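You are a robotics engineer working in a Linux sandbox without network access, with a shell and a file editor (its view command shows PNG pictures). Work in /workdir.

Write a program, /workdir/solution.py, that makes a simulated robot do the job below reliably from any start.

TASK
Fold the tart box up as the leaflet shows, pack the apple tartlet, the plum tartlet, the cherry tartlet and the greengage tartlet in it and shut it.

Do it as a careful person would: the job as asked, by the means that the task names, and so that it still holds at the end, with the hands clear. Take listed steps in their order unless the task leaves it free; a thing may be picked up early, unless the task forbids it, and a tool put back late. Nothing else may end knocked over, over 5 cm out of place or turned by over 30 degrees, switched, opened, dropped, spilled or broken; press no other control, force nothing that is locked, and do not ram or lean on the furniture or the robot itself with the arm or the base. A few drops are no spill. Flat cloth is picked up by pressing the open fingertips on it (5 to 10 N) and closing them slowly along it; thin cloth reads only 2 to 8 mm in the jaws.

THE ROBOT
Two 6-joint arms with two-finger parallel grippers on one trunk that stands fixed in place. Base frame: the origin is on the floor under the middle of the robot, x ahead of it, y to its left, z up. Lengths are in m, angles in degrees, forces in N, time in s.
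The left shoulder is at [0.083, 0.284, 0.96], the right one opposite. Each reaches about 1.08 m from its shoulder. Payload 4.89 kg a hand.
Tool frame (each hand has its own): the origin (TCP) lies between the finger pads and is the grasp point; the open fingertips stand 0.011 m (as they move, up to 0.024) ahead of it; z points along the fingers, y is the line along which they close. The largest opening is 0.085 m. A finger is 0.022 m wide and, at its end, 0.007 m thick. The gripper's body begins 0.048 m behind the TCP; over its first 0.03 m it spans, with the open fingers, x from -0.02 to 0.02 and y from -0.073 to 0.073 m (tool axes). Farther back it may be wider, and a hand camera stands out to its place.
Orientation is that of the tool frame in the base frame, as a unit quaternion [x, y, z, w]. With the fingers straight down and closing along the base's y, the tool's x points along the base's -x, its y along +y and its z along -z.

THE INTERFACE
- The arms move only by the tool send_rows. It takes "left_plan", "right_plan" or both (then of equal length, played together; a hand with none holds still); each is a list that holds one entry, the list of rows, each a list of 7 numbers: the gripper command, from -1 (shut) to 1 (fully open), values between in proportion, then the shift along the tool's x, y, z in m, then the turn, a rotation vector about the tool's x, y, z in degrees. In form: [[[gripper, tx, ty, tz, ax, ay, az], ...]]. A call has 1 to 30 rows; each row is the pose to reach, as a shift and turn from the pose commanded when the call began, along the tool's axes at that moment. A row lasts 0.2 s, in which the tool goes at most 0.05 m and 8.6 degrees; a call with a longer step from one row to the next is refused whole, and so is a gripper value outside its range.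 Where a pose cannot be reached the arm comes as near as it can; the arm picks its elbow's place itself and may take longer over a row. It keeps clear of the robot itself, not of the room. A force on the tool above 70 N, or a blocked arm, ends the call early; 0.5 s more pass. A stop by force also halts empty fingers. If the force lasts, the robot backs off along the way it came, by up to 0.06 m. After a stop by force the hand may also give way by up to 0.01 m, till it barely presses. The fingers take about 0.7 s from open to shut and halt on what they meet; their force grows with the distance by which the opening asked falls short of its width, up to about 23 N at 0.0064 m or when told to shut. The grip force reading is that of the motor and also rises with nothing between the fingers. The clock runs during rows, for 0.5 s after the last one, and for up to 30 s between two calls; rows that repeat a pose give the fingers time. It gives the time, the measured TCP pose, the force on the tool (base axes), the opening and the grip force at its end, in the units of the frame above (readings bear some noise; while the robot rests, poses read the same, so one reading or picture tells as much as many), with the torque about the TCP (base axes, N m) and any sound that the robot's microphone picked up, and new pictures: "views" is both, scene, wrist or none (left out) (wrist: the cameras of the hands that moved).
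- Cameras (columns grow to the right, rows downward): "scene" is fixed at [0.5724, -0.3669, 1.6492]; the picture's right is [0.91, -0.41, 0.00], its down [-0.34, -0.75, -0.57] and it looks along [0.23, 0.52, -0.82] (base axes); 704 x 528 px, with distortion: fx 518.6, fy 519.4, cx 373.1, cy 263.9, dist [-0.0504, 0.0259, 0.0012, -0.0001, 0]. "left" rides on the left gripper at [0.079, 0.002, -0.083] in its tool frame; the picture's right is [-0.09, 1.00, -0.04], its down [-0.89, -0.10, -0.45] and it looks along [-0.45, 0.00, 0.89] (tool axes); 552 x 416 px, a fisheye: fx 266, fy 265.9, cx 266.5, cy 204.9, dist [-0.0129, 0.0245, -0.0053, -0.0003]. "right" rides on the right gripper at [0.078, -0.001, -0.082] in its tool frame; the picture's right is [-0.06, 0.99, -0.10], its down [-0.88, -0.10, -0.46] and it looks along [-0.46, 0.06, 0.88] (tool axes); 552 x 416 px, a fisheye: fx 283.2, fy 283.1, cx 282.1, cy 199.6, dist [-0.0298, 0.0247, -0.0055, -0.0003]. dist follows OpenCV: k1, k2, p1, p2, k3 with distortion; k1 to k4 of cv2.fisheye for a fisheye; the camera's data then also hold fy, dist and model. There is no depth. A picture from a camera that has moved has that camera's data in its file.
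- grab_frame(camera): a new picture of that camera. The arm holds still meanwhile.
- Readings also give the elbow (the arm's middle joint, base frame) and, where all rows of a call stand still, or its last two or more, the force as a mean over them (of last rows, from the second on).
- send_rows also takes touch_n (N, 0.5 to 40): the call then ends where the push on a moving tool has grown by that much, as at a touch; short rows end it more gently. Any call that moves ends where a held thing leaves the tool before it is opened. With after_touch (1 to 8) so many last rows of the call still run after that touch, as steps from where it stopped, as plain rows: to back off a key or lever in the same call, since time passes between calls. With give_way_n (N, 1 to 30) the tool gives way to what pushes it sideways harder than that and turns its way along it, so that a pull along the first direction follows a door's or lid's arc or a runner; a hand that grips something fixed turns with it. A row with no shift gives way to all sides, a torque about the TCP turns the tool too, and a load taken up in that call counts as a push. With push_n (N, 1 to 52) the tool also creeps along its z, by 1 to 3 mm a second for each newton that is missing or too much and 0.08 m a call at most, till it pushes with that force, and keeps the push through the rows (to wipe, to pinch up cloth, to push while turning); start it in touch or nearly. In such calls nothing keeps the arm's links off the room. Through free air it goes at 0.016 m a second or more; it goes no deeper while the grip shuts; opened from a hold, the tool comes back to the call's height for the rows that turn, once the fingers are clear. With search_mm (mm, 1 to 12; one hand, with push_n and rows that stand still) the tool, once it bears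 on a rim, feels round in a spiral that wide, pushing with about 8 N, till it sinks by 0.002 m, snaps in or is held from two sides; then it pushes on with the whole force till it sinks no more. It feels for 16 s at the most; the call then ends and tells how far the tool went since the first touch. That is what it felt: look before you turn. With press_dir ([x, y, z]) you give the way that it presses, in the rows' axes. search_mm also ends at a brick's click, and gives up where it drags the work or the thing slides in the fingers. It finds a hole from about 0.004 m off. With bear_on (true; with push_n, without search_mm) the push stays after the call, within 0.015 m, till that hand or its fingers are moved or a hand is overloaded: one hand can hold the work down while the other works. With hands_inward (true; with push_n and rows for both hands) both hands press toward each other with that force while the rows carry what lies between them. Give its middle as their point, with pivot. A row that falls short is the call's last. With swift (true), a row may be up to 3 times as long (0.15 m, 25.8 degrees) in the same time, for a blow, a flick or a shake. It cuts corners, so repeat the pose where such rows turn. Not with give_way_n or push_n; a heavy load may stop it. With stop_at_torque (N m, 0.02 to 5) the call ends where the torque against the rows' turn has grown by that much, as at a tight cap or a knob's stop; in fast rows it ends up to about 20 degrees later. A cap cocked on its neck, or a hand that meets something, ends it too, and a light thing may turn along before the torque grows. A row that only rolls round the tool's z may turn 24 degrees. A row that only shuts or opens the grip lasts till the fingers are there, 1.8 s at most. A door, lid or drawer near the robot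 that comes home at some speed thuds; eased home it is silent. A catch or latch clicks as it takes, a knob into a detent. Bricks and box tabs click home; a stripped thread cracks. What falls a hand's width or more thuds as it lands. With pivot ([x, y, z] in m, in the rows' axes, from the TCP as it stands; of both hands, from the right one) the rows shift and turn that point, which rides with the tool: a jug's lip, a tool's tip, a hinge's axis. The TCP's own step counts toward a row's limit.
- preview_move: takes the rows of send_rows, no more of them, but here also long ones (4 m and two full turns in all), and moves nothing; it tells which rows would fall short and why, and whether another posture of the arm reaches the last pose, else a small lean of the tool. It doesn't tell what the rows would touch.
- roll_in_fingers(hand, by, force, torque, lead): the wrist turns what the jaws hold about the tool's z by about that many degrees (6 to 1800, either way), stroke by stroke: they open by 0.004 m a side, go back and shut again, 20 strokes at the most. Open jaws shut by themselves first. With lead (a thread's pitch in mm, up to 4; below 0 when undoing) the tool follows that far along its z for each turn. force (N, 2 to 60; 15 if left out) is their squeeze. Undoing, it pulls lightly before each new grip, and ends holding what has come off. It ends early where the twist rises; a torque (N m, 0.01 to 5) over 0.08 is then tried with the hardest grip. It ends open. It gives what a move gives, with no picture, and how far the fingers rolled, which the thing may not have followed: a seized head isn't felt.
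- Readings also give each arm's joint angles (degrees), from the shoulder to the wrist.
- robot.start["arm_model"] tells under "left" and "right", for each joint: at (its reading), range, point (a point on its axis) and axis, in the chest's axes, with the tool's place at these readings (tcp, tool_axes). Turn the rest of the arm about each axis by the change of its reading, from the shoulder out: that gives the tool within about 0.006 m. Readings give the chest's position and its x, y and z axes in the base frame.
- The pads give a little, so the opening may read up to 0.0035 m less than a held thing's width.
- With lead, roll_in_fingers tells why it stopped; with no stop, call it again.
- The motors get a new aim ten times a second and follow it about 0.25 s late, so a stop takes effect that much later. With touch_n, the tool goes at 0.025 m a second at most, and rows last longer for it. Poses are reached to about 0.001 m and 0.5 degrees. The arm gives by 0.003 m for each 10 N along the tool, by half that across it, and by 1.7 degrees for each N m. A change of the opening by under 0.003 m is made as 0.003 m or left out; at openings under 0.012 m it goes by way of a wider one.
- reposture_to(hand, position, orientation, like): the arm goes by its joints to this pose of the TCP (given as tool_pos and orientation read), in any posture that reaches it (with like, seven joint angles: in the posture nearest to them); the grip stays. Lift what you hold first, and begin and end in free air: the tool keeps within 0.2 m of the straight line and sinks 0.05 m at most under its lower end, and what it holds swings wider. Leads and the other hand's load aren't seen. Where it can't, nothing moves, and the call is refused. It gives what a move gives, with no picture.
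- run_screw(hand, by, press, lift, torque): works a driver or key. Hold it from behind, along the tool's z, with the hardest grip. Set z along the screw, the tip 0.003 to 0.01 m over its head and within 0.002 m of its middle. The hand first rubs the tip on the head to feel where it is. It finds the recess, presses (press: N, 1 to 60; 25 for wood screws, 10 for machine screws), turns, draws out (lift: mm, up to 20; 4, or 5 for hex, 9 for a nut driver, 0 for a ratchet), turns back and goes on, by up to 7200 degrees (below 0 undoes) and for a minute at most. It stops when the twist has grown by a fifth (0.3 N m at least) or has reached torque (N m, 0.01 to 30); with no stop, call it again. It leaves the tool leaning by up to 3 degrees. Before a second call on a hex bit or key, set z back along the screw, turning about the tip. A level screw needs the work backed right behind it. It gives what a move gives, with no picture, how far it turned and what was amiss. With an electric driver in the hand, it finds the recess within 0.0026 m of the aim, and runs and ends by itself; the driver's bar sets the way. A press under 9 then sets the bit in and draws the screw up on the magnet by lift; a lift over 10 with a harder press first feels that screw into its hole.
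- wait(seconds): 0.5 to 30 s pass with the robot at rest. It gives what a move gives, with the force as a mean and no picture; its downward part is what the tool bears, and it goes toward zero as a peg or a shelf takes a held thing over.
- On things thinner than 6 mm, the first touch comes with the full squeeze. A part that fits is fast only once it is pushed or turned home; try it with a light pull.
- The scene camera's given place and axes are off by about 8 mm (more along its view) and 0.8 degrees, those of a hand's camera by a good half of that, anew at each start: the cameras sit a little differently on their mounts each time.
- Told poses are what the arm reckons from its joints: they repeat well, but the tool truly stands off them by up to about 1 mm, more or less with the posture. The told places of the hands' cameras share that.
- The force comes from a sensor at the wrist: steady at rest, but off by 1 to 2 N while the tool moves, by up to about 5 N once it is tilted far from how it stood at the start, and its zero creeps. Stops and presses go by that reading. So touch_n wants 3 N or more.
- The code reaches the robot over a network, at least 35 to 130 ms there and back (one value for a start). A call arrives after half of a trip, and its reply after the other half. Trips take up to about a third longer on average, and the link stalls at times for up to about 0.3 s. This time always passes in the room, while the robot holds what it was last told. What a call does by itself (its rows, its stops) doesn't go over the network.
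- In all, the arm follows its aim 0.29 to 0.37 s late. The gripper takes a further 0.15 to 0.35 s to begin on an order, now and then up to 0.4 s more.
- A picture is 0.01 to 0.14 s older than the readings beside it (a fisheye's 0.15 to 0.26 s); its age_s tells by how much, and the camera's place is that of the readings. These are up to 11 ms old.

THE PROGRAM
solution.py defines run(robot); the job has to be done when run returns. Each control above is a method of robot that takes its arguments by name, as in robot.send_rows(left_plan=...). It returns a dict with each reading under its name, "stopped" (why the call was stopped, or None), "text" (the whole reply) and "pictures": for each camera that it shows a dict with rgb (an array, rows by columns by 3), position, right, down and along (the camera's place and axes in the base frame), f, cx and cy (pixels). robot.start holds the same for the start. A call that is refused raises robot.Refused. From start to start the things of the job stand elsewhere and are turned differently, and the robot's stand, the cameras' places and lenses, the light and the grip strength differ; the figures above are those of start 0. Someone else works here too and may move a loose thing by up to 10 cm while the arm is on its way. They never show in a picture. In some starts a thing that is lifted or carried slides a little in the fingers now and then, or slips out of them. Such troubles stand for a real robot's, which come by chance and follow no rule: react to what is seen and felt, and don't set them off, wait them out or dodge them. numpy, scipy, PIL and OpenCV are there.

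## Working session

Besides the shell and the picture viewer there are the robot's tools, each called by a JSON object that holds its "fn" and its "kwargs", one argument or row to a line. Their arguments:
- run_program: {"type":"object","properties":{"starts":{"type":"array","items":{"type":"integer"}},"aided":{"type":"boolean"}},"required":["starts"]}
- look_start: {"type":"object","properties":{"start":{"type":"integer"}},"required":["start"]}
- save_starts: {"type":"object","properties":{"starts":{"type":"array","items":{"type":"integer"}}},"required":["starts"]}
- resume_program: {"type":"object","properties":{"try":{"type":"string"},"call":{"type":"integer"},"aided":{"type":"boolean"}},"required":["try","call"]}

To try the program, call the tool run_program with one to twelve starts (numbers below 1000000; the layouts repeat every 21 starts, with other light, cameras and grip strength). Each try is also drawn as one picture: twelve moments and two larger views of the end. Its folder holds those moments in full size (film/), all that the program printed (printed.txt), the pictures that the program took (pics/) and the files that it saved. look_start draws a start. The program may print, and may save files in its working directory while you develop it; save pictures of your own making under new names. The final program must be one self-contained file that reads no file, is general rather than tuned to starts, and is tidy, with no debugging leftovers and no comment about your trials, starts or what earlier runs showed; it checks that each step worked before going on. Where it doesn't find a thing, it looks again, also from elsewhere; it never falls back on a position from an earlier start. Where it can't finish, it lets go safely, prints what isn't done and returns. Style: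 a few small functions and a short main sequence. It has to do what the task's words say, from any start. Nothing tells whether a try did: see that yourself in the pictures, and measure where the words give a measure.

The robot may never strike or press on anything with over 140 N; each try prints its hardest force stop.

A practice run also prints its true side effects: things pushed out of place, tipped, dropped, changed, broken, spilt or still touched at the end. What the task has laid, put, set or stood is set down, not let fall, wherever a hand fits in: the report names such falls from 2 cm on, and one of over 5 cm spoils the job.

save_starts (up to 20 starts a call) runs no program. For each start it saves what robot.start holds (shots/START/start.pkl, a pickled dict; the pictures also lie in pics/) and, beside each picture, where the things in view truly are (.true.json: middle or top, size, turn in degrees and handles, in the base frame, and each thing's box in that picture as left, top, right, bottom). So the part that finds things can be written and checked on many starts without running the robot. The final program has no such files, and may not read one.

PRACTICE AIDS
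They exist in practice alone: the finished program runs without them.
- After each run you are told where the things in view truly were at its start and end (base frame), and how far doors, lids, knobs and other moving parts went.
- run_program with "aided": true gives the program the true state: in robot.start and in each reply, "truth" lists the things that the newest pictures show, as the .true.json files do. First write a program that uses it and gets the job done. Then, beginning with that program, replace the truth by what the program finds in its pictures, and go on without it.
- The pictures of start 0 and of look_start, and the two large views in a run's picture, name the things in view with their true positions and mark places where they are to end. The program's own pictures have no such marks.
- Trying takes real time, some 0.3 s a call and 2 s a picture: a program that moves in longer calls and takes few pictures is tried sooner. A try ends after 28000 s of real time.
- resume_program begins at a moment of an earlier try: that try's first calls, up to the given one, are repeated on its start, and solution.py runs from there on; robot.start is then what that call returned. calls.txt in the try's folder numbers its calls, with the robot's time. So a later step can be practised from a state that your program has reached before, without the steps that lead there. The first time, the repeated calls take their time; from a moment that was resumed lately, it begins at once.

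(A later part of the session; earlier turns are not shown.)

{"fn": "run_program", "kwargs": {
  "starts": [145,146,147,148,149,150,151,152,153,154,155,156]
}}

```text
start 145: the program ran to its end; ended at 803 s after 310 calls; force stops 0; side effects: none; picture: runs/110_start145/film.png
truly, at the start (base frame, m): tart box middle [0.741, 0.286, 0.739], turned 17.0 degrees; apple tartlet middle [0.809, -0.114, 0.76], turned 117.0 degrees; tart box inside top [0.741, 0.287, 0.74], turned 17.0 degrees; plum tartlet middle [0.887, -0.179, 0.76], turned 127.0 degrees; cherry tartlet middle [0.759, -0.194, 0.76], turned 177.0 degrees; greengage tartlet middle [0.845, -0.242, 0.76], turned 52.0 degrees; tart box left side middle [0.641, 0.255, 0.739], turned to -0.0 degrees (shut 90.0, open 0.0); tart box left front ear middle [0.674, 0.15, 0.739], turned to -0.0 degrees (shut 90.0, open 0.0); tart box left back ear middle [0.609, 0.359, 0.739], turned to 0.0 degrees (shut 90.0, open 0.0); tart box front wall middle [0.774, 0.181, 0.739], turned to -0.0 degrees (shut 90.0, open 0.0); tart box wall top middle [0.782, 0.153, 0.739], turned to -0.0 degrees (shut 90.0, open 0.0); tart box inner wall middle [0.791, 0.126, 0.739], turned to -0.0 degrees (shut 90.0, open 0.0); tart box back wall middle [0.709, 0.391, 0.739], turned to -0.0 degrees (shut 90.0, open 0.0); tart box left lid wing middle [0.587, 0.466, 0.739], turned to 0.0 degrees (shut 90.0, open 0.0); tart box right side middle [0.841, 0.317, 0.739], turned to -0.0 degrees (shut 90.0, open 0.0); tart box right front ear middle [0.874, 0.212, 0.739], turned to -0.0 degrees (shut 90.0, open 0.0)
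truly, at the end (base frame, m): tart box middle [0.716, 0.121, 0.739], turned 4.0 degrees; tart box inside top [0.716, 0.123, 0.74], turned 4.0 degrees; tart box lid middle [0.715, 0.128, 0.787], turned to 94.7 degrees (shut 90.0, open 0.0); tart box wall top middle [0.721, 0.041, 0.79], turned to 92.4 degrees (shut 90.0, open 0.0); tart box inner wall middle [0.721, 0.044, 0.764], turned to 86.8 degrees (shut 90.0, open 0.0); tart box right lid wing middle [0.79, 0.131, 0.767], turned to 88.2 degrees (shut 90.0, open 0.0); tart box lid flap middle [0.72, 0.049, 0.762], turned to 85.0 degrees (shut 90.0, open 0.0); tart box front wall middle [0.721, 0.037, 0.765], turned to 89.5 degrees (shut 90.0, open 0.0); tart box right side middle [0.795, 0.126, 0.765], turned to 89.7 degrees (shut 90.0, open 0.0); tart box left front ear middle [0.671, 0.037, 0.765], turned to 89.6 degrees (shut 90.0, open 0.0); tart box left lid wing middle [0.641, 0.121, 0.767], turned to 89.5 degrees (shut 90.0, open 0.0); tart box left side middle [0.637, 0.116, 0.765], turned to 89.7 degrees (shut 90.0, open 0.0); tart box right back ear middle [0.761, 0.205, 0.765], turned to 89.5 degrees (shut 90.0, open 0.0); tart box back wall middle [0.71, 0.206, 0.765], turned to 87.7 degrees (shut 90.0, open 0.0); tart box left back ear middle [0.66, 0.199, 0.765], turned to 89.5 degrees (shut 90.0, open 0.0); pastry board middle [0.813, -0.163, 0.744], turned 57.0 degrees
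truly, parts that move: tart box left side turns from 90 (shut) to 0 (open) degrees: -0 at the start, -0 to 148.4 on the way, 89.7 at the end; tart box left front ear turns from 90 (shut) to 0 (open) degrees: -0 at the start, -34.7 to 143.1 on the way, 89.6 at the end; tart box left back ear turns from 90 (shut) to 0 (open) degrees: 0 at the start, -34.6 to 146.6 on the way, 89.5 at the end; tart box front wall turns from 90 (shut) to 0 (open) degrees: -0 at the start, -0 to 90.6 on the way, 89.5 at the end; tart box wall top turns from 90 (shut) to 0 (open) degrees: -0 at the start, -0 to 93.8 on the way, 92.4 at the end; tart box inner wall turns from 90 (shut) to 0 (open) degrees: -0 at the start, -0 to 126.3 on the way, 86.8 at the end; tart box back wall turns from 90 (shut) to 0 (open) degrees: -0 at the start, -0.1 to 90.5 on the way, 87.7 at the end; tart box left lid wing turns from 90 (shut) to 0 (open) degrees: 0 at the start, 0 to 152.8 on the way, 89.5 at the end
The box is folded, packed and shut.

start 146: the program ran to its end; ended at 799 s after 300 calls; force stops 0; side effects: none; picture: runs/110_start146/film.png
truly, at the start (base frame, m): tart box middle [0.731, 0.066, 0.738], turned -4.0 degrees; apple tartlet middle [0.937, -0.122, 0.759], turned -64.0 degrees; tart box inside top [0.731, 0.067, 0.74], turned -4.0 degrees; plum tartlet middle [0.986, -0.196, 0.759], turned -150.0 degrees; cherry tartlet middle [0.833, -0.216, 0.759], turned 175.0 degrees; greengage tartlet middle [0.887, -0.285, 0.759], turned -118.0 degrees; tart box left back ear middle [0.634, 0.181, 0.738], turned to 0.0 degrees (shut 90.0, open 0.0); tart box left side middle [0.627, 0.072, 0.738], turned to -0.0 degrees (shut 90.0, open 0.0); tart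 box left lid wing middle [0.651, 0.289, 0.738], turned to 0.0 degrees (shut 90.0, open 0.0); tart box left front ear middle [0.619, -0.037, 0.738], turned to -0.0 degrees (shut 90.0, open 0.0); tart box back wall middle [0.738, 0.175, 0.738], turned to -0.0 degrees (shut 90.0, open 0.0); tart box lid middle [0.745, 0.279, 0.738], turned to 0.0 degrees (shut 90.0, open 0.0); tart box front wall middle [0.724, -0.044, 0.738], turned to -0.0 degrees (shut 90.0, open 0.0); tart box wall top middle [0.722, -0.073, 0.738], turned to -0.0 degrees (shut 90.0, open 0.0); tart box inner wall middle [0.72, -0.101, 0.738], turned to 0.0 degrees (shut 90.0, open 0.0); tart box right back ear middle [0.842, 0.168, 0.738], turned to 0.0 degrees (shut 90.0, open 0.0)
truly, at the end (base frame, m): tart box middle [0.718, 0.069, 0.738], turned -1.0 degrees; tart box inside top [0.718, 0.071, 0.74], turned -1.0 degrees; tart box lid middle [0.718, 0.074, 0.786], turned to 92.6 degrees (shut 90.0, open 0.0); tart box wall top middle [0.717, -0.012, 0.789], turned to 91.2 degrees (shut 90.0, open 0.0); tart box inner wall middle [0.717, -0.008, 0.764], turned to 88.0 degrees (shut 90.0, open 0.0); tart box lid flap middle [0.717, -0.004, 0.762], turned to 87.6 degrees (shut 90.0, open 0.0); tart box right lid wing middle [0.792, 0.071, 0.766], turned to 89.1 degrees (shut 90.0, open 0.0); tart box front wall middle [0.717, -0.015, 0.764], turned to 89.4 degrees (shut 90.0, open 0.0); tart box right side middle [0.797, 0.069, 0.764], turned to 89.5 degrees (shut 90.0, open 0.0); tart box left front ear middle [0.667, -0.011, 0.764], turned to 89.6 degrees (shut 90.0, open 0.0); tart box left lid wing middle [0.643, 0.073, 0.766], turned to 89.4 degrees (shut 90.0, open 0.0); tart box left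 side middle [0.638, 0.07, 0.764], turned to 89.7 degrees (shut 90.0, open 0.0); tart box back wall middle [0.718, 0.153, 0.764], turned to 89.8 degrees (shut 90.0, open 0.0); tart box right back ear middle [0.769, 0.15, 0.764], turned to 89.6 degrees (shut 90.0, open 0.0); tart box left back ear middle [0.668, 0.151, 0.764], turned to 89.6 degrees (shut 90.0, open 0.0); pastry board middle [0.908, -0.203, 0.743], turned 130.0 degrees
truly, parts that move: tart box left back ear turns from 90 (shut) to 0 (open) degrees: 0 at the start, -43 to 148.8 on the way, 89.6 at the end; tart box left side turns from 90 (shut) to 0 (open) degrees: -0 at the start, -0 to 150.4 on the way, 89.7 at the end; tart box left lid wing turns from 90 (shut) to 0 (open) degrees: 0 at the start, 0 to 152.5 on the way, 89.4 at the end; tart box left front ear turns from 90 (shut) to 0 (open) degrees: -0 at the start, -43.1 to 146.3 on the way, 89.6 at the end; tart box back wall turns from 90 (shut) to 0 (open) degrees: -0 at the start, -0.1 to 90.5 on the way, 89.8 at the end; tart box lid turns from 90 (shut) to 0 (open) degrees: 0 at the start, -0.5 to 92.6 on the way, 92.6 at the end; tart box front wall turns from 90 (shut) to 0 (open) degrees: -0 at the start, -0 to 90.6 on the way, 89.4 at the end; tart box wall top turns from 90 (shut) to 0 (open) degrees: -0 at the start, -0 to 92.8 on the way, 91.2 at the end
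The box is folded, packed and shut.

start 147: the program ran to its end; ended at 966 s after 346 calls; force stops 0; side effects: none; picture: runs/110_start147/film.png
truly, at the start (base frame, m): tart box middle [0.833, 0.425, 0.74], turned -178.0 degrees; apple tartlet middle [0.957, -0.135, 0.761], turned -59.0 degrees; tart box inside top [0.833, 0.423, 0.742], turned -178.0 degrees; plum tartlet middle [0.842, -0.204, 0.761], turned -137.0 degrees; cherry tartlet middle [0.939, -0.215, 0.761], turned 58.0 degrees; greengage tartlet middle [0.892, -0.118, 0.761], turned -175.0 degrees; tart box right side middle [0.728, 0.422, 0.74], turned to -0.0 degrees (shut 90.0, open 0.0); tart box right back ear middle [0.731, 0.313, 0.74], turned to 0.0 degrees (shut 90.0, open 0.0); tart box right front ear middle [0.725, 0.532, 0.74], turned to -0.0 degrees (shut 90.0, open 0.0); tart box right lid wing middle [0.744, 0.205, 0.74], turned to 0.0 degrees (shut 90.0, open 0.0); tart box back wall middle [0.836, 0.315, 0.74], turned to -0.0 degrees (shut 90.0, open 0.0); tart box front wall middle [0.83, 0.535, 0.74], turned to -0.0 degrees (shut 90.0, open 0.0); tart box wall top middle [0.829, 0.564, 0.74], turned to -0.0 degrees (shut 90.0, open 0.0); tart box lid middle [0.839, 0.211, 0.74], turned to 0.0 degrees (shut 90.0, open 0.0); tart box inner wall middle [0.828, 0.592, 0.74], turned to 0.0 degrees (shut 90.0, open 0.0); tart box left side middle [0.937, 0.428, 0.74], turned to -0.0 degrees (shut 90.0, open 0.0)
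truly, at the end (base frame, m): tart box middle [0.777, 0.085, 0.74], turned 1.0 degrees; tart box inside top [0.777, 0.087, 0.742], turned 1.0 degrees; cherry tartlet middle [0.808, 0.117, 0.752], turned -8.0 degrees; tart box lid middle [0.777, 0.092, 0.791], turned to 92.6 degrees (shut 90.0, open 0.0); tart box wall top middle [0.777, 0.004, 0.791], turned to 92.5 degrees (shut 90.0, open 0.0); tart box lid flap middle [0.777, 0.013, 0.77], turned to 87.0 degrees (shut 90.0, open 0.0); tart box right lid wing middle [0.852, 0.09, 0.771], turned to 87.9 degrees (shut 90.0, open 0.0); tart box inner wall middle [0.777, 0.008, 0.766], turned to 86.7 degrees (shut 90.0, open 0.0); tart box front wall middle [0.777, 0.001, 0.766], turned to 89.5 degrees (shut 90.0, open 0.0); tart box right side middle [0.856, 0.086, 0.766], turned to 89.7 degrees (shut 90.0, open 0.0); tart box left lid wing middle [0.702, 0.089, 0.771], turned to 88.7 degrees (shut 90.0, open 0.0); tart box left front ear middle [0.728, 0.004, 0.766], turned to 89.6 degrees (shut 90.0, open 0.0); tart box left side middle [0.698, 0.085, 0.766], turned to 89.7 degrees (shut 90.0, open 0.0); tart box back wall middle [0.776, 0.171, 0.766], turned to 87.5 degrees (shut 90.0, open 0.0); tart box right back ear middle [0.827, 0.167, 0.766], turned to 89.4 degrees (shut 90.0, open 0.0); tart box left back ear middle [0.725, 0.166, 0.766], turned to 89.4 degrees (shut 90.0, open 0.0)
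truly, parts that move: tart box right side turns from 90 (shut) to 0 (open) degrees: -0 at the start, -0 to 146.7 on the way, 89.7 at the end; tart box right back ear turns from 90 (shut) to 0 (open) degrees: 0 at the start, -27.9 to 146.9 on the way, 89.4 at the end; tart box right front ear turns from 90 (shut) to 0 (open) degrees: -0 at the start, -27.9 to 144.7 on the way, 89.6 at the end; tart box right lid wing turns from 90 (shut) to 0 (open) degrees: 0 at the start, 0 to 149.7 on the way, 87.9 at the end; tart box back wall turns from 90 (shut) to 0 (open) degrees: -0 at the start, -0.1 to 90.5 on the way, 87.5 at the end; tart box front wall turns from 90 (shut) to 0 (open) degrees: -0 at the start, -0 to 90.5 on the way, 89.5 at the end; tart box wall top turns from 90 (shut) to 0 (open) degrees: -0 at the start, -0 to 94 on the way, 92.5 at the end; tart box lid turns from 90 (shut) to 0 (open) degrees: 0 at the start, -0.5 to 92.6 on the way, 92.6 at the end
The box is folded, packed and shut.

start 148: the program ran to its end; ended at 827 s after 318 calls; force stops 0; side effects: none; picture: runs/110_start148/film.png
truly, at the start (base frame, m): tart box middle [0.801, 0.138, 0.748], turned -11.0 degrees; apple tartlet middle [0.872, -0.252, 0.768], turned -177.0 degrees; tart box inside top [0.801, 0.139, 0.75], turned -11.0 degrees; plum tartlet middle [0.765, -0.242, 0.768], turned 140.0 degrees; cherry tartlet middle [0.813, -0.329, 0.768], turned 28.0 degrees; greengage tartlet middle [0.815, -0.16, 0.768], turned -129.0 degrees; tart box left side middle [0.698, 0.157, 0.748], turned to -0.0 degrees (shut 90.0, open 0.0); tart box left front ear middle [0.677, 0.049, 0.748], turned to -0.0 degrees (shut 90.0, open 0.0); tart box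 left back ear middle [0.719, 0.265, 0.748], turned to 0.0 degrees (shut 90.0, open 0.0); pastry board middle [0.817, -0.24, 0.753], turned -43.0 degrees; tart box left lid wing middle [0.749, 0.369, 0.748], turned to 0.0 degrees (shut 90.0, open 0.0); tart box front wall middle [0.78, 0.03, 0.748], turned to -0.0 degrees (shut 90.0, open 0.0); tart box back wall middle [0.821, 0.245, 0.748], turned to -0.0 degrees (shut 90.0, open 0.0); tart box wall top middle [0.775, 0.001, 0.748], turned to -0.0 degrees (shut 90.0, open 0.0); tart box inner wall middle [0.769, -0.027, 0.748], turned to -0.0 degrees (shut 90.0, open 0.0)
truly, at the end (base frame, m): tart box middle [0.706, 0.131, 0.748], turned 2.0 degrees; tart box inside top [0.706, 0.132, 0.75], turned 2.0 degrees; tart box lid middle [0.705, 0.138, 0.796], turned to 94.7 degrees (shut 90.0, open 0.0); tart box wall top middle [0.709, 0.05, 0.799], turned to 92.4 degrees (shut 90.0, open 0.0); tart box inner wall middle [0.709, 0.054, 0.774], turned to 86.8 degrees (shut 90.0, open 0.0); tart box right lid wing middle [0.781, 0.138, 0.776], turned to 88.0 degrees (shut 90.0, open 0.0); tart box lid flap middle [0.708, 0.058, 0.772], turned to 85.0 degrees (shut 90.0, open 0.0); tart box front wall middle [0.709, 0.046, 0.774], turned to 89.5 degrees (shut 90.0, open 0.0); tart box right side middle [0.785, 0.134, 0.774], turned to 89.7 degrees (shut 90.0, open 0.0); tart box left front ear middle [0.659, 0.048, 0.774], turned to 89.6 degrees (shut 90.0, open 0.0); tart box left lid wing middle [0.631, 0.132, 0.776], turned to 88.8 degrees (shut 90.0, open 0.0); tart box left side middle [0.627, 0.128, 0.774], turned to 89.8 degrees (shut 90.0, open 0.0); tart box right back ear middle [0.753, 0.213, 0.774], turned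 to 89.5 degrees (shut 90.0, open 0.0); tart box back wall middle [0.702, 0.216, 0.774], turned to 87.7 degrees (shut 90.0, open 0.0); tart box left back ear middle [0.652, 0.21, 0.774], turned to 89.5 degrees (shut 90.0, open 0.0); leaflet middle [1.08, 0.116, 0.879], turned -83.0 degrees
truly, parts that move: tart box left side turns from 90 (shut) to 0 (open) degrees: -0 at the start, -0 to 147.8 on the way, 89.8 at the end; tart box left front ear turns from 90 (shut) to 0 (open) degrees: -0 at the start, -32 to 145.2 on the way, 89.6 at the end; tart box left back ear turns from 90 (shut) to 0 (open) degrees: 0 at the start, -32 to 147 on the way, 89.5 at the end; tart box left lid wing turns from 90 (shut) to 0 (open) degrees: 0 at the start, 0 to 151.5 on the way, 88.8 at the end; tart box front wall turns from 90 (shut) to 0 (open) degrees: -0 at the start, -0 to 90.5 on the way, 89.5 at the end; tart box back wall turns from 90 (shut) to 0 (open) degrees: -0 at the start, -0.4 to 90.5 on the way, 87.7 at the end; tart box wall top turns from 90 (shut) to 0 (open) degrees: -0 at the start, -0 to 93.9 on the way, 92.4 at the end; tart box inner wall turns from 90 (shut) to 0 (open) degrees: -0 at the start, -0 to 124.8 on the way, 86.8 at the end
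The box is folded, packed and shut.

start 149: the program ran to its end; ended at 818 s after 330 calls; force stops 0; side effects: none; picture: runs/110_start149/film.png
truly, at the start (base frame, m): tart box middle [0.796, 0.131, 0.747], turned 15.0 degrees; apple tartlet middle [0.872, -0.261, 0.769], turned 123.0 degrees; tart box inside top [0.796, 0.133, 0.748], turned 15.0 degrees; plum tartlet middle [0.818, -0.388, 0.769], turned 68.0 degrees; cherry tartlet middle [0.898, -0.338, 0.769], turned -4.0 degrees; greengage tartlet middle [0.785, -0.304, 0.769], turned 113.0 degrees; tart box left back ear middle [0.667, 0.208, 0.747], turned to 0.0 degrees (shut 90.0, open 0.0); tart box left side middle [0.696, 0.103, 0.747], turned to -0.0 degrees (shut 90.0, open 0.0); tart box back wall middle [0.767, 0.237, 0.747], turned to -0.0 degrees (shut 90.0, open 0.0); tart box left lid wing middle [0.648, 0.315, 0.747], turned to 0.0 degrees (shut 90.0, open 0.0); tart box lid middle [0.739, 0.337, 0.747], turned to 0.0 degrees (shut 90.0, open 0.0); tart box left front ear middle [0.725, -0.003, 0.747], turned to -0.0 degrees (shut 90.0, open 0.0); tart box right back ear middle [0.868, 0.264, 0.747], turned to 0.0 degrees (shut 90.0, open 0.0); tart box front wall middle [0.826, 0.025, 0.747], turned to -0.0 degrees (shut 90.0, open 0.0); tart box right side middle [0.897, 0.159, 0.747], turned to -0.0 degrees (shut 90.0, open 0.0); tart box right lid wing middle [0.829, 0.366, 0.747], turned to 0.0 degrees (shut 90.0, open 0.0)
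truly, at the end (base frame, m): tart box middle [0.749, 0.096, 0.747], turned -4.0 degrees; tart box inside top [0.749, 0.098, 0.748], turned -4.0 degrees; tart box lid middle [0.75, 0.103, 0.797], turned to 92.9 degrees (shut 90.0, open 0.0); tart box wall top middle [0.743, 0.015, 0.798], turned to 92.4 degrees (shut 90.0, open 0.0); tart box lid flap middle [0.744, 0.024, 0.776], turned to 86.8 degrees (shut 90.0, open 0.0); tart box right lid wing middle [0.824, 0.094, 0.777], turned to 88.2 degrees (shut 90.0, open 0.0); tart box inner wall middle [0.743, 0.019, 0.772], turned to 86.8 degrees (shut 90.0, open 0.0); tart box front wall middle [0.743, 0.012, 0.772], turned to 89.5 degrees (shut 90.0, open 0.0); tart box right side middle [0.828, 0.09, 0.772], turned to 89.7 degrees (shut 90.0, open 0.0); tart box left front ear middle [0.693, 0.019, 0.773], turned to 89.6 degrees (shut 90.0, open 0.0); tart box left lid wing middle [0.675, 0.106, 0.777], turned to 88.7 degrees (shut 90.0, open 0.0); tart box left side middle [0.67, 0.102, 0.772], turned to 89.5 degrees (shut 90.0, open 0.0); tart box right back ear middle [0.806, 0.173, 0.772], turned to 89.4 degrees (shut 90.0, open 0.0); tart box back wall middle [0.756, 0.181, 0.772], turned to 87.5 degrees (shut 90.0, open 0.0); tart box left back ear middle [0.705, 0.181, 0.773], turned to 89.4 degrees (shut 90.0, open 0.0); leaflet middle [1.076, 0.048, 0.878], turned -103.0 degrees
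truly, parts that move: tart box left back ear turns from 90 (shut) to 0 (open) degrees: 0 at the start, -31.1 to 146.4 on the way, 89.4 at the end; tart box left side turns from 90 (shut) to 0 (open) degrees: -0 at the start, -0.3 to 147.6 on the way, 89.5 at the end; tart box back wall turns from 90 (shut) to 0 (open) degrees: -0 at the start, -0.1 to 90.5 on the way, 87.5 at the end; tart box left lid wing turns from 90 (shut) to 0 (open) degrees: 0 at the start, 0 to 151.5 on the way, 88.7 at the end; tart box lid turns from 90 (shut) to 0 (open) degrees: 0 at the start, -0.5 to 92.9 on the way, 92.9 at the end; tart box left front ear turns from 90 (shut) to 0 (open) degrees: -0 at the start, -31.1 to 144.5 on the way, 89.6 at the end; tart box right back ear turns from 90 (shut) to 0 (open) degrees: 0 at the start, -27.9 to 148.2 on the way, 89.4 at the end; tart box front wall turns from 90 (shut) to 0 (open) degrees: -0 at the start, -0 to 90.6 on the way, 89.5 at the end
The box is folded, packed and shut.

start 150: the program ran to its end; ended at 838 s after 322 calls; force stops 0; side effects: none; picture: runs/110_start150/film.png
truly, at the start (base frame, m): tart box middle [0.806, -0.045, 0.743], turned 47.0 degrees; apple tartlet middle [0.753, -0.342, 0.765], turned -92.0 degrees; tart box inside top [0.805, -0.044, 0.745], turned 47.0 degrees; plum tartlet middle [0.718, -0.234, 0.765], turned 122.0 degrees; cherry tartlet middle [0.643, -0.266, 0.765], turned -14.0 degrees; greengage tartlet middle [0.664, -0.351, 0.765], turned 101.0 degrees; tart box lid middle [0.65, 0.102, 0.743], turned to -0.0 degrees (shut 90.0, open 0.0); tart box left lid wing middle [0.583, 0.036, 0.743], turned to 0.0 degrees (shut 90.0, open 0.0); tart box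 back wall middle [0.726, 0.031, 0.743], turned to -0.0 degrees (shut 90.0, open 0.0); tart box left back ear middle [0.655, -0.046, 0.743], turned to 0.0 degrees (shut 90.0, open 0.0); tart box lid flap middle [0.578, 0.171, 0.743], turned to -0.0 degrees (shut 90.0, open 0.0); tart box right lid wing middle [0.712, 0.173, 0.743], turned to 0.0 degrees (shut 90.0, open 0.0); tart box right back ear middle [0.798, 0.106, 0.743], turned to 0.0 degrees (shut 90.0, open 0.0); tart box left side middle [0.734, -0.121, 0.743], turned to -0.0 degrees (shut 90.0, open 0.0); tart box right side middle [0.878, 0.031, 0.743], turned to -0.0 degrees (shut 90.0, open 0.0); pastry board middle [0.705, -0.286, 0.748], turned -166.0 degrees
truly, at the end (base frame, m): tart box middle [0.756, 0.066, 0.743], turned -2.0 degrees; tart box inside top [0.756, 0.068, 0.745], turned -2.0 degrees; tart box lid middle [0.756, 0.073, 0.791], turned to 94.7 degrees (shut 90.0, open 0.0); tart box wall top middle [0.753, -0.015, 0.794], turned to 92.4 degrees (shut 90.0, open 0.0); tart box inner wall middle [0.754, -0.011, 0.769], turned to 86.8 degrees (shut 90.0, open 0.0); tart box lid flap middle [0.754, -0.006, 0.767], turned to 85.0 degrees (shut 90.0, open 0.0); tart box right lid wing middle [0.831, 0.069, 0.771], turned to 88.0 degrees (shut 90.0, open 0.0); tart box front wall middle [0.753, -0.018, 0.769], turned to 89.5 degrees (shut 90.0, open 0.0); tart box right side middle [0.835, 0.064, 0.769], turned to 89.7 degrees (shut 90.0, open 0.0); tart box left front ear middle [0.704, -0.013, 0.769], turned to 89.6 degrees (shut 90.0, open 0.0); tart box left lid wing middle [0.681, 0.073, 0.771], turned to 89.1 degrees (shut 90.0, open 0.0); tart box left side middle [0.677, 0.069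, 0.769], turned to 89.7 degrees (shut 90.0, open 0.0); tart box back wall middle [0.759, 0.151, 0.769], turned to 87.7 degrees (shut 90.0, open 0.0); tart box right back ear middle [0.809, 0.146, 0.769], turned to 89.5 degrees (shut 90.0, open 0.0); tart box left back ear middle [0.708, 0.149, 0.769], turned to 89.5 degrees (shut 90.0, open 0.0); pastry board middle [0.705, -0.286, 0.748], turned -166.0 degrees
truly, parts that move: tart box lid turns from 90 (shut) to 0 (open) degrees: -0 at the start, -0.4 to 94.7 on the way, 94.7 at the end; tart box left lid wing turns from 90 (shut) to 0 (open) degrees: 0 at the start, -0.1 to 152.1 on the way, 89.1 at the end; tart box back wall turns from 90 (shut) to 0 (open) degrees: -0 at the start, -0.3 to 90.5 on the way, 87.7 at the end; tart box left back ear turns from 90 (shut) to 0 (open) degrees: 0 at the start, -37.5 to 145.6 on the way, 89.5 at the end; tart box lid flap turns from 90 (shut) to 0 (open) degrees: -0 at the start, -0 to 118 on the way, 85 at the end; tart box right lid wing turns from 90 (shut) to 0 (open) degrees: 0 at the start, 0 to 149.3 on the way, 88 at the end; tart box right back ear turns from 90 (shut) to 0 (open) degrees: 0 at the start, -24.5 to 147 on the way, 89.5 at the end; tart box left side turns from 90 (shut) to 0 (open) degrees: -0 at the start, -0 to 149 on the way, 89.7 at the end
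The box is folded, packed and shut.

start 151: the program ran to its end; ended at 855 s after 309 calls; force stops 0; side effects: none; picture: runs/110_start151/film.png
truly, at the start (base frame, m): tart box middle [0.811, 0.059, 0.734], turned -12.0 degrees; apple tartlet middle [0.901, -0.302, 0.754], turned -109.0 degrees; tart box inside top [0.812, 0.061, 0.736], turned -12.0 degrees; plum tartlet middle [0.857, -0.192, 0.754], turned -71.0 degrees; cherry tartlet middle [0.774, -0.299, 0.754], turned 151.0 degrees; greengage tartlet middle [0.766, -0.233, 0.754], turned -67.0 degrees; tart box left side middle [0.709, 0.081, 0.734], turned to -0.0 degrees (shut 90.0, open 0.0); tart box left back ear middle [0.732, 0.188, 0.734], turned to 0.0 degrees (shut 90.0, open 0.0); pastry board middle [0.835, -0.253, 0.738], turned 97.0 degrees; tart box left front ear middle [0.686, -0.026, 0.734], turned to -0.0 degrees (shut 90.0, open 0.0); tart box left lid wing middle [0.766, 0.292, 0.734], turned to 0.0 degrees (shut 90.0, open 0.0); tart box back wall middle [0.835, 0.166, 0.734], turned to -0.0 degrees (shut 90.0, open 0.0); tart box inner wall middle [0.776, -0.104, 0.734], turned to 0.0 degrees (shut 90.0, open 0.0); tart box front wall middle [0.788, -0.048, 0.734], turned to -0.0 degrees (shut 90.0, open 0.0); tart box wall top middle [0.782, -0.076, 0.734], turned to -0.0 degrees (shut 90.0, open 0.0); tart box lid middle [0.857, 0.268, 0.734], turned to 0.0 degrees (shut 90.0, open 0.0)
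truly, at the end (base frame, m): tart box middle [0.739, 0.066, 0.734], turned -2.0 degrees; apple tartlet middle [0.771, 0.038, 0.746], turned 26.0 degrees; tart box inside top [0.739, 0.068, 0.736], turned -2.0 degrees; tart box lid middle [0.739, 0.073, 0.783], turned to 94.3 degrees (shut 90.0, open 0.0); tart box wall top middle [0.736, -0.015, 0.785], turned to 92.4 degrees (shut 90.0, open 0.0); tart box lid flap middle [0.737, -0.007, 0.759], turned to 85.4 degrees (shut 90.0, open 0.0); tart box inner wall middle [0.736, -0.011, 0.76], turned to 86.8 degrees (shut 90.0, open 0.0); tart box right lid wing middle [0.814, 0.068, 0.763], turned to 88.2 degrees (shut 90.0, open 0.0); tart box front wall middle [0.736, -0.018, 0.76], turned to 89.5 degrees (shut 90.0, open 0.0); tart box right side middle [0.818, 0.063, 0.76], turned to 89.7 degrees (shut 90.0, open 0.0); tart box left front ear middle [0.686, -0.013, 0.76], turned to 89.6 degrees (shut 90.0, open 0.0); tart box left lid wing middle [0.664, 0.073, 0.763], turned to 89.0 degrees (shut 90.0, open 0.0); tart box left side middle [0.66, 0.068, 0.76], turned to 89.7 degrees (shut 90.0, open 0.0); tart box right back ear middle [0.792, 0.145, 0.76], turned to 89.5 degrees (shut 90.0, open 0.0); tart box back wall middle [0.741, 0.151, 0.76], turned to 87.6 degrees (shut 90.0, open 0.0); tart box left back ear middle [0.691, 0.148, 0.76], turned to 89.5 degrees (shut 90.0, open 0.0)
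truly, parts that move: tart box left side turns from 90 (shut) to 0 (open) degrees: -0 at the start, -0.4 to 149.9 on the way, 89.7 at the end; tart box left back ear turns from 90 (shut) to 0 (open) degrees: 0 at the start, -41 to 146.5 on the way, 89.5 at the end; tart box left front ear turns from 90 (shut) to 0 (open) degrees: -0 at the start, -41 to 146.3 on the way, 89.6 at the end; tart box left lid wing turns from 90 (shut) to 0 (open) degrees: 0 at the start, 0 to 151.9 on the way, 89 at the end; tart box back wall turns from 90 (shut) to 0 (open) degrees: -0 at the start, -0.1 to 90.5 on the way, 87.6 at the end; tart box inner wall turns from 90 (shut) to 0 (open) degrees: 0 at the start, 0 to 129.3 on the way, 86.8 at the end; tart box front wall turns from 90 (shut) to 0 (open) degrees: -0 at the start, -0 to 90.6 on the way, 89.5 at the end; tart box wall top turns from 90 (shut) to 0 (open) degrees: -0 at the start, -0 to 94 on the way, 92.4 at the end
The box is folded, packed and shut.

start 152: the program ran to its end; ended at 998 s after 366 calls; force stops 0; side effects: none; picture: runs/110_start152/film.png
truly, at the start (base frame, m): tart box middle [0.812, 0.378, 0.737], turned 23.0 degrees; apple tartlet middle [0.953, 0.02, 0.757], turned 134.0 degrees; tart box inside top [0.812, 0.38, 0.738], turned 23.0 degrees; plum tartlet middle [1.022, 0.0, 0.757], turned -158.0 degrees; cherry tartlet middle [0.903, -0.041, 0.757], turned -2.0 degrees; greengage tartlet middle [0.955, -0.125, 0.757], turned 21.0 degrees; tart box left back ear middle [0.674, 0.439, 0.737], turned to 0.0 degrees (shut 90.0, open 0.0); tart box left side middle [0.716, 0.338, 0.737], turned to -0.0 degrees (shut 90.0, open 0.0); tart box back wall middle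 [0.77, 0.48, 0.737], turned to -0.0 degrees (shut 90.0, open 0.0); tart box left lid wing middle [0.641, 0.542, 0.737], turned to 0.0 degrees (shut 90.0, open 0.0); tart box lid middle [0.729, 0.576, 0.737], turned to -0.0 degrees (shut 90.0, open 0.0); tart box left front ear middle [0.759, 0.237, 0.737], turned to -0.0 degrees (shut 90.0, open 0.0); tart box right back ear middle [0.866, 0.52, 0.737], turned to 0.0 degrees (shut 90.0, open 0.0); tart box front wall middle [0.855, 0.277, 0.737], turned to -0.0 degrees (shut 90.0, open 0.0); tart box right side middle [0.909, 0.419, 0.737], turned to -0.0 degrees (shut 90.0, open 0.0); tart box right lid wing middle [0.815, 0.615, 0.737], turned to 0.0 degrees (shut 90.0, open 0.0)
truly, at the end (base frame, m): tart box middle [0.839, 0.174, 0.737], turned 6.0 degrees; apple tartlet middle [0.867, 0.213, 0.749], turned 143.0 degrees; tart box inside top [0.839, 0.176, 0.738], turned 6.0 degrees; plum tartlet middle [0.874, 0.149, 0.749], turned 112.0 degrees; tart box lid middle [0.838, 0.181, 0.787], turned to 93.0 degrees (shut 90.0, open 0.0); tart box wall top middle [0.847, 0.094, 0.788], turned to 92.0 degrees (shut 90.0, open 0.0); tart box lid flap middle [0.846, 0.102, 0.765], turned to 86.7 degrees (shut 90.0, open 0.0); tart box right lid wing middle [0.913, 0.186, 0.767], turned to 88.2 degrees (shut 90.0, open 0.0); tart box inner wall middle [0.847, 0.097, 0.762], turned to 87.2 degrees (shut 90.0, open 0.0); tart box front wall middle [0.848, 0.09, 0.762], turned to 89.5 degrees (shut 90.0, open 0.0); tart box right side middle [0.918, 0.182, 0.762], turned to 89.6 degrees (shut 90.0, open 0.0); tart box left front ear middle [0.798, 0.089, 0.762], turned to 89.6 degrees (shut 90.0, open 0.0); tart box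 left lid wing middle [0.764, 0.171, 0.767], turned to 89.2 degrees (shut 90.0, open 0.0); tart box left side middle [0.76, 0.166, 0.762], turned to 89.9 degrees (shut 90.0, open 0.0); tart box back wall middle [0.83, 0.259, 0.762], turned to 87.5 degrees (shut 90.0, open 0.0); tart box right back ear middle [0.881, 0.26, 0.762], turned to 89.4 degrees (shut 90.0, open 0.0)
truly, parts that move: tart box left back ear turns from 90 (shut) to 0 (open) degrees: 0 at the start, -34.4 to 147.7 on the way, 89.5 at the end; tart box left side turns from 90 (shut) to 0 (open) degrees: -0 at the start, -0.5 to 148.3 on the way, 89.9 at the end; tart box back wall turns from 90 (shut) to 0 (open) degrees: -0 at the start, -0.1 to 90.5 on the way, 87.5 at the end; tart box left lid wing turns from 90 (shut) to 0 (open) degrees: 0 at the start, -1.7 to 152.2 on the way, 89.2 at the end; tart box lid turns from 90 (shut) to 0 (open) degrees: -0 at the start, -0.4 to 93 on the way, 93 at the end; tart box left front ear turns from 90 (shut) to 0 (open) degrees: -0 at the start, -34.4 to 142.3 on the way, 89.6 at the end; tart box right back ear turns from 90 (shut) to 0 (open) degrees: 0 at the start, -23.6 to 149.6 on the way, 89.4 at the end; tart box front wall turns from 90 (shut) to 0 (open) degrees: -0 at the start, -0 to 90.5 on the way, 89.5 at the end
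The box is folded, packed and shut.

start 153: the program ran to its end; ended at 809 s after 318 calls; force stops 0; side effects: none; picture: runs/110_start153/film.png
truly, at the start (base frame, m): tart box middle [0.814, 0.111, 0.737], turned 0.0 degrees; apple tartlet middle [0.748, -0.185, 0.758], turned 106.0 degrees; tart box inside top [0.814, 0.112, 0.739], turned 0.0 degrees; plum tartlet middle [0.852, -0.194, 0.758], turned -134.0 degrees; cherry tartlet middle [0.84, -0.281, 0.758], turned 82.0 degrees; greengage tartlet middle [0.752, -0.28, 0.758], turned -70.0 degrees; tart box left side middle [0.709, 0.111, 0.737], turned to -0.0 degrees (shut 90.0, open 0.0); tart box left back ear middle [0.71, 0.22, 0.737], turned to 0.0 degrees (shut 90.0, open 0.0); tart box left front ear middle [0.708, 0.001, 0.737], turned to -0.0 degrees (shut 90.0, open 0.0); tart box back wall middle [0.814, 0.22, 0.737], turned to -0.0 degrees (shut 90.0, open 0.0); tart box left lid wing middle [0.721, 0.329, 0.737], turned to 0.0 degrees (shut 90.0, open 0.0); tart box front wall middle [0.813, 0.001, 0.737], turned to -0.0 degrees (shut 90.0, open 0.0); tart box wall top middle [0.813, -0.028, 0.737], turned to -0.0 degrees (shut 90.0, open 0.0); tart box lid middle [0.815, 0.325, 0.737], turned to 0.0 degrees (shut 90.0, open 0.0); tart box inner wall middle [0.813, -0.057, 0.737], turned to -0.0 degrees (shut 90.0, open 0.0); pastry board middle [0.805, -0.246, 0.741], turned 6.0 degrees
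truly, at the end (base frame, m): tart box middle [0.789, 0.033, 0.737], turned 2.0 degrees; tart box inside top [0.789, 0.034, 0.739], turned 2.0 degrees; tart box lid middle [0.789, 0.04, 0.785], turned to 94.6 degrees (shut 90.0, open 0.0); tart box wall top middle [0.792, -0.048, 0.788], turned to 91.7 degrees (shut 90.0, open 0.0); tart box inner wall middle [0.792, -0.045, 0.763], turned to 87.5 degrees (shut 90.0, open 0.0); tart box right lid wing middle [0.864, 0.04, 0.765], turned to 88.3 degrees (shut 90.0, open 0.0); tart box lid flap middle [0.792, -0.04, 0.761], turned to 85.2 degrees (shut 90.0, open 0.0); tart box front wall middle [0.792, -0.052, 0.763], turned to 89.5 degrees (shut 90.0, open 0.0); tart box right side middle [0.868, 0.035, 0.763], turned to 89.6 degrees (shut 90.0, open 0.0); tart box left front ear middle [0.742, -0.05, 0.763], turned to 89.6 degrees (shut 90.0, open 0.0); tart box left lid wing middle [0.714, 0.034, 0.765], turned to 88.2 degrees (shut 90.0, open 0.0); tart box left side middle [0.71, 0.03, 0.763], turned to 89.6 degrees (shut 90.0, open 0.0); tart box right back ear middle [0.837, 0.115, 0.763], turned to 89.5 degrees (shut 90.0, open 0.0); tart box back wall middle [0.786, 0.118, 0.763], turned to 87.8 degrees (shut 90.0, open 0.0); tart box left back ear middle [0.736, 0.112, 0.763], turned to 89.5 degrees (shut 90.0, open 0.0); pastry board middle [0.805, -0.246, 0.741], turned 6.0 degrees
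truly, parts that move: tart box left side turns from 90 (shut) to 0 (open) degrees: -0 at the start, -0 to 147.8 on the way, 89.6 at the end; tart box left back ear turns from 90 (shut) to 0 (open) degrees: 0 at the start, -32 to 148.6 on the way, 89.5 at the end; tart box left front ear turns from 90 (shut) to 0 (open) degrees: -0 at the start, -32.1 to 145 on the way, 89.6 at the end; tart box back wall turns from 90 (shut) to 0 (open) degrees: -0 at the start, -0.1 to 90.5 on the way, 87.8 at the end; tart box left lid wing turns from 90 (shut) to 0 (open) degrees: 0 at the start, 0 to 150.7 on the way, 88.2 at the end; tart box front wall turns from 90 (shut) to 0 (open) degrees: -0 at the start, -0 to 90.5 on the way, 89.5 at the end; tart box wall top turns from 90 (shut) to 0 (open) degrees: -0 at the start, -0 to 93 on the way, 91.7 at the end; tart box lid turns from 90 (shut) to 0 (open) degrees: 0 at the start, -0.4 to 94.6 on the way, 94.6 at the end
The box is folded, packed and shut.

start 154: the program ran to its end; ended at 857 s after 309 calls; force stops 0; side effects: none; picture: runs/110_start154/film.png
truly, at the start (base frame, m): tart box middle [0.757, 0.136, 0.75], turned 30.0 degrees; apple tartlet middle [0.98, -0.234, 0.771], turned 63.0 degrees; tart box inside top [0.756, 0.137, 0.751], turned 30.0 degrees; plum tartlet middle [0.997, -0.337, 0.771], turned 178.0 degrees; cherry tartlet middle [0.879, -0.252, 0.771], turned 62.0 degrees; greengage tartlet middle [0.879, -0.333, 0.771], turned -138.0 degrees; tart box left back ear middle [0.612, 0.179, 0.75], turned to 0.0 degrees (shut 90.0, open 0.0); tart box left side middle [0.666, 0.084, 0.75], turned to -0.0 degrees (shut 90.0, open 0.0); tart box left lid wing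 middle [0.567, 0.278, 0.75], turned to 0.0 degrees (shut 90.0, open 0.0); tart box back wall middle [0.703, 0.231, 0.75], turned to -0.0 degrees (shut 90.0, open 0.0); tart box left front ear middle [0.72, -0.012, 0.75], turned to -0.0 degrees (shut 90.0, open 0.0); tart box lid middle [0.651, 0.322, 0.75], turned to -0.0 degrees (shut 90.0, open 0.0); tart box front wall middle [0.811, 0.04, 0.75], turned to -0.0 degrees (shut 90.0, open 0.0); tart box wall top middle [0.825, 0.015, 0.75], turned to -0.0 degrees (shut 90.0, open 0.0); tart box right back ear middle [0.794, 0.282, 0.75], turned to 0.0 degrees (shut 90.0, open 0.0); tart box lid flap middle [0.602, 0.409, 0.75], turned to 0.0 degrees (shut 90.0, open 0.0)
truly, at the end (base frame, m): tart box middle [0.729, 0.083, 0.75], turned 1.0 degrees; tart box inside top [0.729, 0.085, 0.751], turned 1.0 degrees; plum tartlet middle [0.763, 0.055, 0.762], turned 76.0 degrees; tart box lid middle [0.729, 0.09, 0.797], turned to 94.7 degrees (shut 90.0, open 0.0); tart box wall top middle [0.73, 0.002, 0.8], turned to 92.5 degrees (shut 90.0, open 0.0); tart box inner wall middle [0.73, 0.006, 0.775], turned to 86.7 degrees (shut 90.0, open 0.0); tart box right lid wing middle [0.804, 0.089, 0.777], turned to 88.9 degrees (shut 90.0, open 0.0); tart box lid flap middle [0.73, 0.01, 0.773], turned to 85.0 degrees (shut 90.0, open 0.0); tart box front wall middle [0.73, -0.001, 0.775], turned to 89.5 degrees (shut 90.0, open 0.0); tart box right side middle [0.808, 0.084, 0.775], turned to 89.7 degrees (shut 90.0, open 0.0); tart box left front ear middle [0.68, 0.001, 0.775], turned to 89.6 degrees (shut 90.0, open 0.0); tart box left lid wing middle [0.654, 0.086, 0.777], turned to 88.8 degrees (shut 90.0, open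 0.0); tart box left side middle [0.65, 0.082, 0.775], turned to 89.7 degrees (shut 90.0, open 0.0); tart box right back ear middle [0.778, 0.165, 0.775], turned to 89.5 degrees (shut 90.0, open 0.0); tart box back wall middle [0.727, 0.168, 0.775], turned to 87.7 degrees (shut 90.0, open 0.0); tart box left back ear middle [0.677, 0.163, 0.775], turned to 89.5 degrees (shut 90.0, open 0.0)
truly, parts that move: tart box left back ear turns from 90 (shut) to 0 (open) degrees: 0 at the start, -36.2 to 146.2 on the way, 89.5 at the end; tart box left side turns from 90 (shut) to 0 (open) degrees: -0 at the start, -0.3 to 148.8 on the way, 89.7 at the end; tart box left lid wing turns from 90 (shut) to 0 (open) degrees: 0 at the start, 0 to 151.5 on the way, 88.8 at the end; tart box back wall turns from 90 (shut) to 0 (open) degrees: -0 at the start, -0.3 to 90.5 on the way, 87.7 at the end; tart box left front ear turns from 90 (shut) to 0 (open) degrees: -0 at the start, -36.3 to 142.4 on the way, 89.6 at the end; tart box lid turns from 90 (shut) to 0 (open) degrees: -0 at the start, -0.9 to 94.7 on the way, 94.7 at the end; tart box front wall turns from 90 (shut) to 0 (open) degrees: -0 at the start, -0 to 90.5 on the way, 89.5 at the end; tart box wall top turns from 90 (shut) to 0 (open) degrees: -0 at the start, -0 to 94 on the way, 92.5 at the end
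The box is folded, packed and shut.

start 155: the program ran to its end; ended at 864 s after 323 calls; force stops 0; side effects: none; picture: runs/110_start155/film.png
truly, at the start (base frame, m): tart box middle [0.815, 0.09, 0.734], turned 34.0 degrees; apple tartlet middle [0.9, -0.331, 0.755], turned -69.0 degrees; tart box inside top [0.814, 0.091, 0.736], turned 34.0 degrees; plum tartlet middle [0.881, -0.164, 0.755], turned -128.0 degrees; cherry tartlet middle [0.956, -0.212, 0.755], turned -158.0 degrees; greengage tartlet middle [0.835, -0.28, 0.755], turned -172.0 degrees; tart box left lid wing middle [0.616, 0.219, 0.734], turned to 0.0 degrees (shut 90.0, open 0.0); tart box lid middle [0.696, 0.268, 0.734], turned to -0.0 degrees (shut 90.0, open 0.0); tart box left back ear middle [0.667, 0.123, 0.734], turned to 0.0 degrees (shut 90.0, open 0.0); tart box back wall middle [0.754, 0.181, 0.734], turned to -0.0 degrees (shut 90.0, open 0.0); tart box lid flap middle [0.641, 0.351, 0.734], turned to 0.0 degrees (shut 90.0, open 0.0); tart box right lid wing middle [0.773, 0.323, 0.734], turned to 0.0 degrees (shut 90.0, open 0.0); tart box right back ear middle [0.841, 0.239, 0.734], turned to 0.0 degrees (shut 90.0, open 0.0); pastry board middle [0.893, -0.247, 0.739], turned -28.0 degrees; tart box left side middle [0.727, 0.032, 0.734], turned to 0.0 degrees (shut 90.0, open 0.0); tart box right side middle [0.902, 0.148, 0.734], turned to -0.0 degrees (shut 90.0, open 0.0)
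truly, at the end (base frame, m): tart box middle [0.759, 0.055, 0.734], turned -5.0 degrees; tart box inside top [0.759, 0.057, 0.736], turned -5.0 degrees; cherry tartlet middle [0.789, 0.024, 0.746], turned 60.0 degrees; tart box lid middle [0.76, 0.062, 0.782], turned to 94.7 degrees (shut 90.0, open 0.0); tart box wall top middle [0.752, -0.026, 0.785], turned to 92.4 degrees (shut 90.0, open 0.0); tart box inner wall middle [0.752, -0.022, 0.76], turned to 86.8 degrees (shut 90.0, open 0.0); tart box right lid wing middle [0.834, 0.053, 0.762], turned to 88.3 degrees (shut 90.0, open 0.0); tart box lid flap middle [0.753, -0.017, 0.758], turned to 85.0 degrees (shut 90.0, open 0.0); tart box front wall middle [0.752, -0.029, 0.76], turned to 89.5 degrees (shut 90.0, open 0.0); tart box right side middle [0.838, 0.048, 0.76], turned to 89.7 degrees (shut 90.0, open 0.0); tart box left front ear middle [0.702, -0.021, 0.76], turned to 89.6 degrees (shut 90.0, open 0.0); tart box left lid wing middle [0.685, 0.066, 0.762], turned to 88.5 degrees (shut 90.0, open 0.0); tart box left side middle [0.68, 0.062, 0.76], turned to 89.7 degrees (shut 90.0, open 0.0); tart box right back ear middle [0.817, 0.131, 0.76], turned to 89.5 degrees (shut 90.0, open 0.0); tart box back wall middle [0.767, 0.14, 0.76], turned to 87.7 degrees (shut 90.0, open 0.0); tart box left back ear middle [0.716, 0.14, 0.76], turned to 89.5 degrees (shut 90.0, open 0.0)
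truly, parts that move: tart box left lid wing turns from 90 (shut) to 0 (open) degrees: 0 at the start, -0.8 to 151.1 on the way, 88.5 at the end; tart box lid turns from 90 (shut) to 0 (open) degrees: -0 at the start, -0.5 to 94.7 on the way, 94.7 at the end; tart box left back ear turns from 90 (shut) to 0 (open) degrees: 0 at the start, -34.8 to 146.7 on the way, 89.5 at the end; tart box back wall turns from 90 (shut) to 0 (open) degrees: -0 at the start, -0.1 to 90.5 on the way, 87.7 at the end; tart box lid flap turns from 90 (shut) to 0 (open) degrees: 0 at the start, 0 to 117.6 on the way, 85 at the end; tart box right lid wing turns from 90 (shut) to 0 (open) degrees: 0 at the start, 0 to 150.8 on the way, 88.3 at the end; tart box right back ear turns from 90 (shut) to 0 (open) degrees: 0 at the start, -27.9 to 149.7 on the way, 89.5 at the end; tart box left side turns from 90 (shut) to 0 (open) degrees: 0 at the start, -0.1 to 148.4 on the way, 89.7 at the end
The box is folded, packed and shut.

start 156: the program ran to its end; ended at 886 s after 330 calls; force stops 0; side effects: none; picture: runs/110_start156/film.png
truly, at the start (base frame, m): tart box middle [0.763, 0.236, 0.732], turned -26.0 degrees; apple tartlet middle [0.897, -0.068, 0.753], turned 58.0 degrees; tart box inside top [0.764, 0.237, 0.734], turned -26.0 degrees; plum tartlet middle [0.822, -0.16, 0.753], turned 54.0 degrees; cherry tartlet middle [0.864, -0.229, 0.753], turned -172.0 degrees; greengage tartlet middle [0.938, -0.139, 0.753], turned -103.0 degrees; tart box left side middle [0.669, 0.281, 0.732], turned to -0.0 degrees (shut 90.0, open 0.0); tart box left front ear middle [0.621, 0.182, 0.732], turned to -0.0 degrees (shut 90.0, open 0.0); tart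 box left back ear middle [0.716, 0.379, 0.732], turned to 0.0 degrees (shut 90.0, open 0.0); tart box front wall middle [0.716, 0.137, 0.732], turned to -0.0 degrees (shut 90.0, open 0.0); tart box wall top middle [0.703, 0.111, 0.732], turned to -0.0 degrees (shut 90.0, open 0.0); tart box inner wall middle [0.691, 0.085, 0.732], turned to 0.0 degrees (shut 90.0, open 0.0); tart box back wall middle [0.811, 0.335, 0.732], turned to -0.0 degrees (shut 90.0, open 0.0); tart box left lid wing middle [0.772, 0.473, 0.732], turned to 0.0 degrees (shut 90.0, open 0.0); pastry board middle [0.882, -0.139, 0.737], turned -42.0 degrees
truly, at the end (base frame, m): tart box middle [0.753, 0.106, 0.732], turned 3.0 degrees; apple tartlet middle [0.784, 0.143, 0.744], turned -6.0 degrees; tart box inside top [0.753, 0.107, 0.734], turned 3.0 degrees; greengage tartlet middle [0.787, 0.08, 0.744], turned 122.0 degrees; tart box lid middle [0.753, 0.112, 0.78], turned to 93.4 degrees (shut 90.0, open 0.0); tart box wall top middle [0.757, 0.025, 0.783], turned to 92.2 degrees (shut 90.0, open 0.0); tart box inner wall middle [0.757, 0.029, 0.758], turned to 87.0 degrees (shut 90.0, open 0.0); tart box right lid wing middle [0.828, 0.113, 0.76], turned to 88.9 degrees (shut 90.0, open 0.0); tart box lid flap middle [0.757, 0.032, 0.756], turned to 86.6 degrees (shut 90.0, open 0.0); tart box front wall middle [0.757, 0.021, 0.758], turned to 89.5 degrees (shut 90.0, open 0.0); tart box right side middle [0.833, 0.109, 0.758], turned to 89.6 degrees (shut 90.0, open 0.0); tart box left front ear middle [0.707, 0.022, 0.758], turned to 89.6 degrees (shut 90.0, open 0.0); tart box left lid wing middle [0.679, 0.106, 0.76], turned to 89.3 degrees (shut 90.0, open 0.0); tart box left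 side middle [0.674, 0.102, 0.758], turned to 89.5 degrees (shut 90.0, open 0.0); tart box back wall middle [0.75, 0.19, 0.758], turned to 88.9 degrees (shut 90.0, open 0.0); tart box right back ear middle [0.8, 0.189, 0.758], turned to 89.5 degrees (shut 90.0, open 0.0)
truly, parts that move: tart box left side turns from 90 (shut) to 0 (open) degrees: -0 at the start, -0.1 to 150.8 on the way, 89.5 at the end; tart box left front ear turns from 90 (shut) to 0 (open) degrees: -0 at the start, -44.4 to 145.5 on the way, 89.6 at the end; tart box left back ear turns from 90 (shut) to 0 (open) degrees: 0 at the start, -44.3 to 147.5 on the way, 89.5 at the end; tart box front wall turns from 90 (shut) to 0 (open) degrees: -0 at the start, -0 to 90.5 on the way, 89.5 at the end; tart box wall top turns from 90 (shut) to 0 (open) degrees: -0 at the start, -0 to 93.1 on the way, 92.2 at the end; tart box inner wall turns from 90 (shut) to 0 (open) degrees: 0 at the start, 0 to 129.2 on the way, 87 at the end; tart box back wall turns from 90 (shut) to 0 (open) degrees: -0 at the start, -0.2 to 90.5 on the way, 88.9 at the end; tart box left lid wing turns from 90 (shut) to 0 (open) degrees: 0 at the start, 0 to 152.7 on the way, 89.3 at the end
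The box is folded, packed and shut.
```

```bash
cd /workdir && cat dev/ends.py && python dev/ends.py 110 && ls runs/110_start147 runs/110_start147/film && ls runs/110_start147/pics | tail -12 && for d in runs/110_*; do echo $d $(grep -ci "left the tool" $d/calls.txt) $(grep -ci thud $d/calls.txt); done; tail -5 runs/110_start147/calls.txt
```

```text
import glob,sys,cv2,numpy as np
T=[]
for d in sorted(glob.glob(f'runs/{sys.argv[1]}*')):
    f=sorted(glob.glob(d+'/pics/*_right.png'))[-2:]
    im=np.vstack([cv2.resize(cv2.imread(p)[:270,90:450],(240,180),interpolation=cv2.INTER_AREA) for p in f])
    cv2.putText(im,d.split('start')[1],(3,16),0,.6,(0,0,255),2); T.append(im)
T+=[T[0]*0]*(12-len(T))
cv2.imwrite('/tmp/ends.png',np.vstack([np.hstack(T[:6]),np.hstack(T[6:])]))
runs/110_start147:
calls.txt
film
film.png
pics
printed.txt
solution.py

runs/110_start147/film:
00_0s.png
01_41s.png
02_96s.png
03_132s.png
04_169s.png
05_217s.png
06_310s.png
07_386s.png
08_480s.png
09_598s.png
10_829s.png
11_966s.png
345_right.json
345_right.png
347_right.json
347_right.png
369_right.json
369_right.png
370_right.json
370_right.png
377_right.json
377_right.png
394_right.json
394_right.png
runs/110_start145 0 0
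runs/110_start146 0 0
runs/110_start147 0 0
runs/110_start148 0 0
runs/110_start149 0 0
runs/110_start150 0 0
runs/110_start151 0 0
runs/110_start152 0 0
runs/110_start153 0 0
runs/110_start154 0 0
runs/110_start155 0 0
runs/110_start156 0 0
342 957.3 s wait
343 959.2 s send_rows
344 961.8 s send_rows
345 963.4 s send_rows
346 965.9 s send_rows
```

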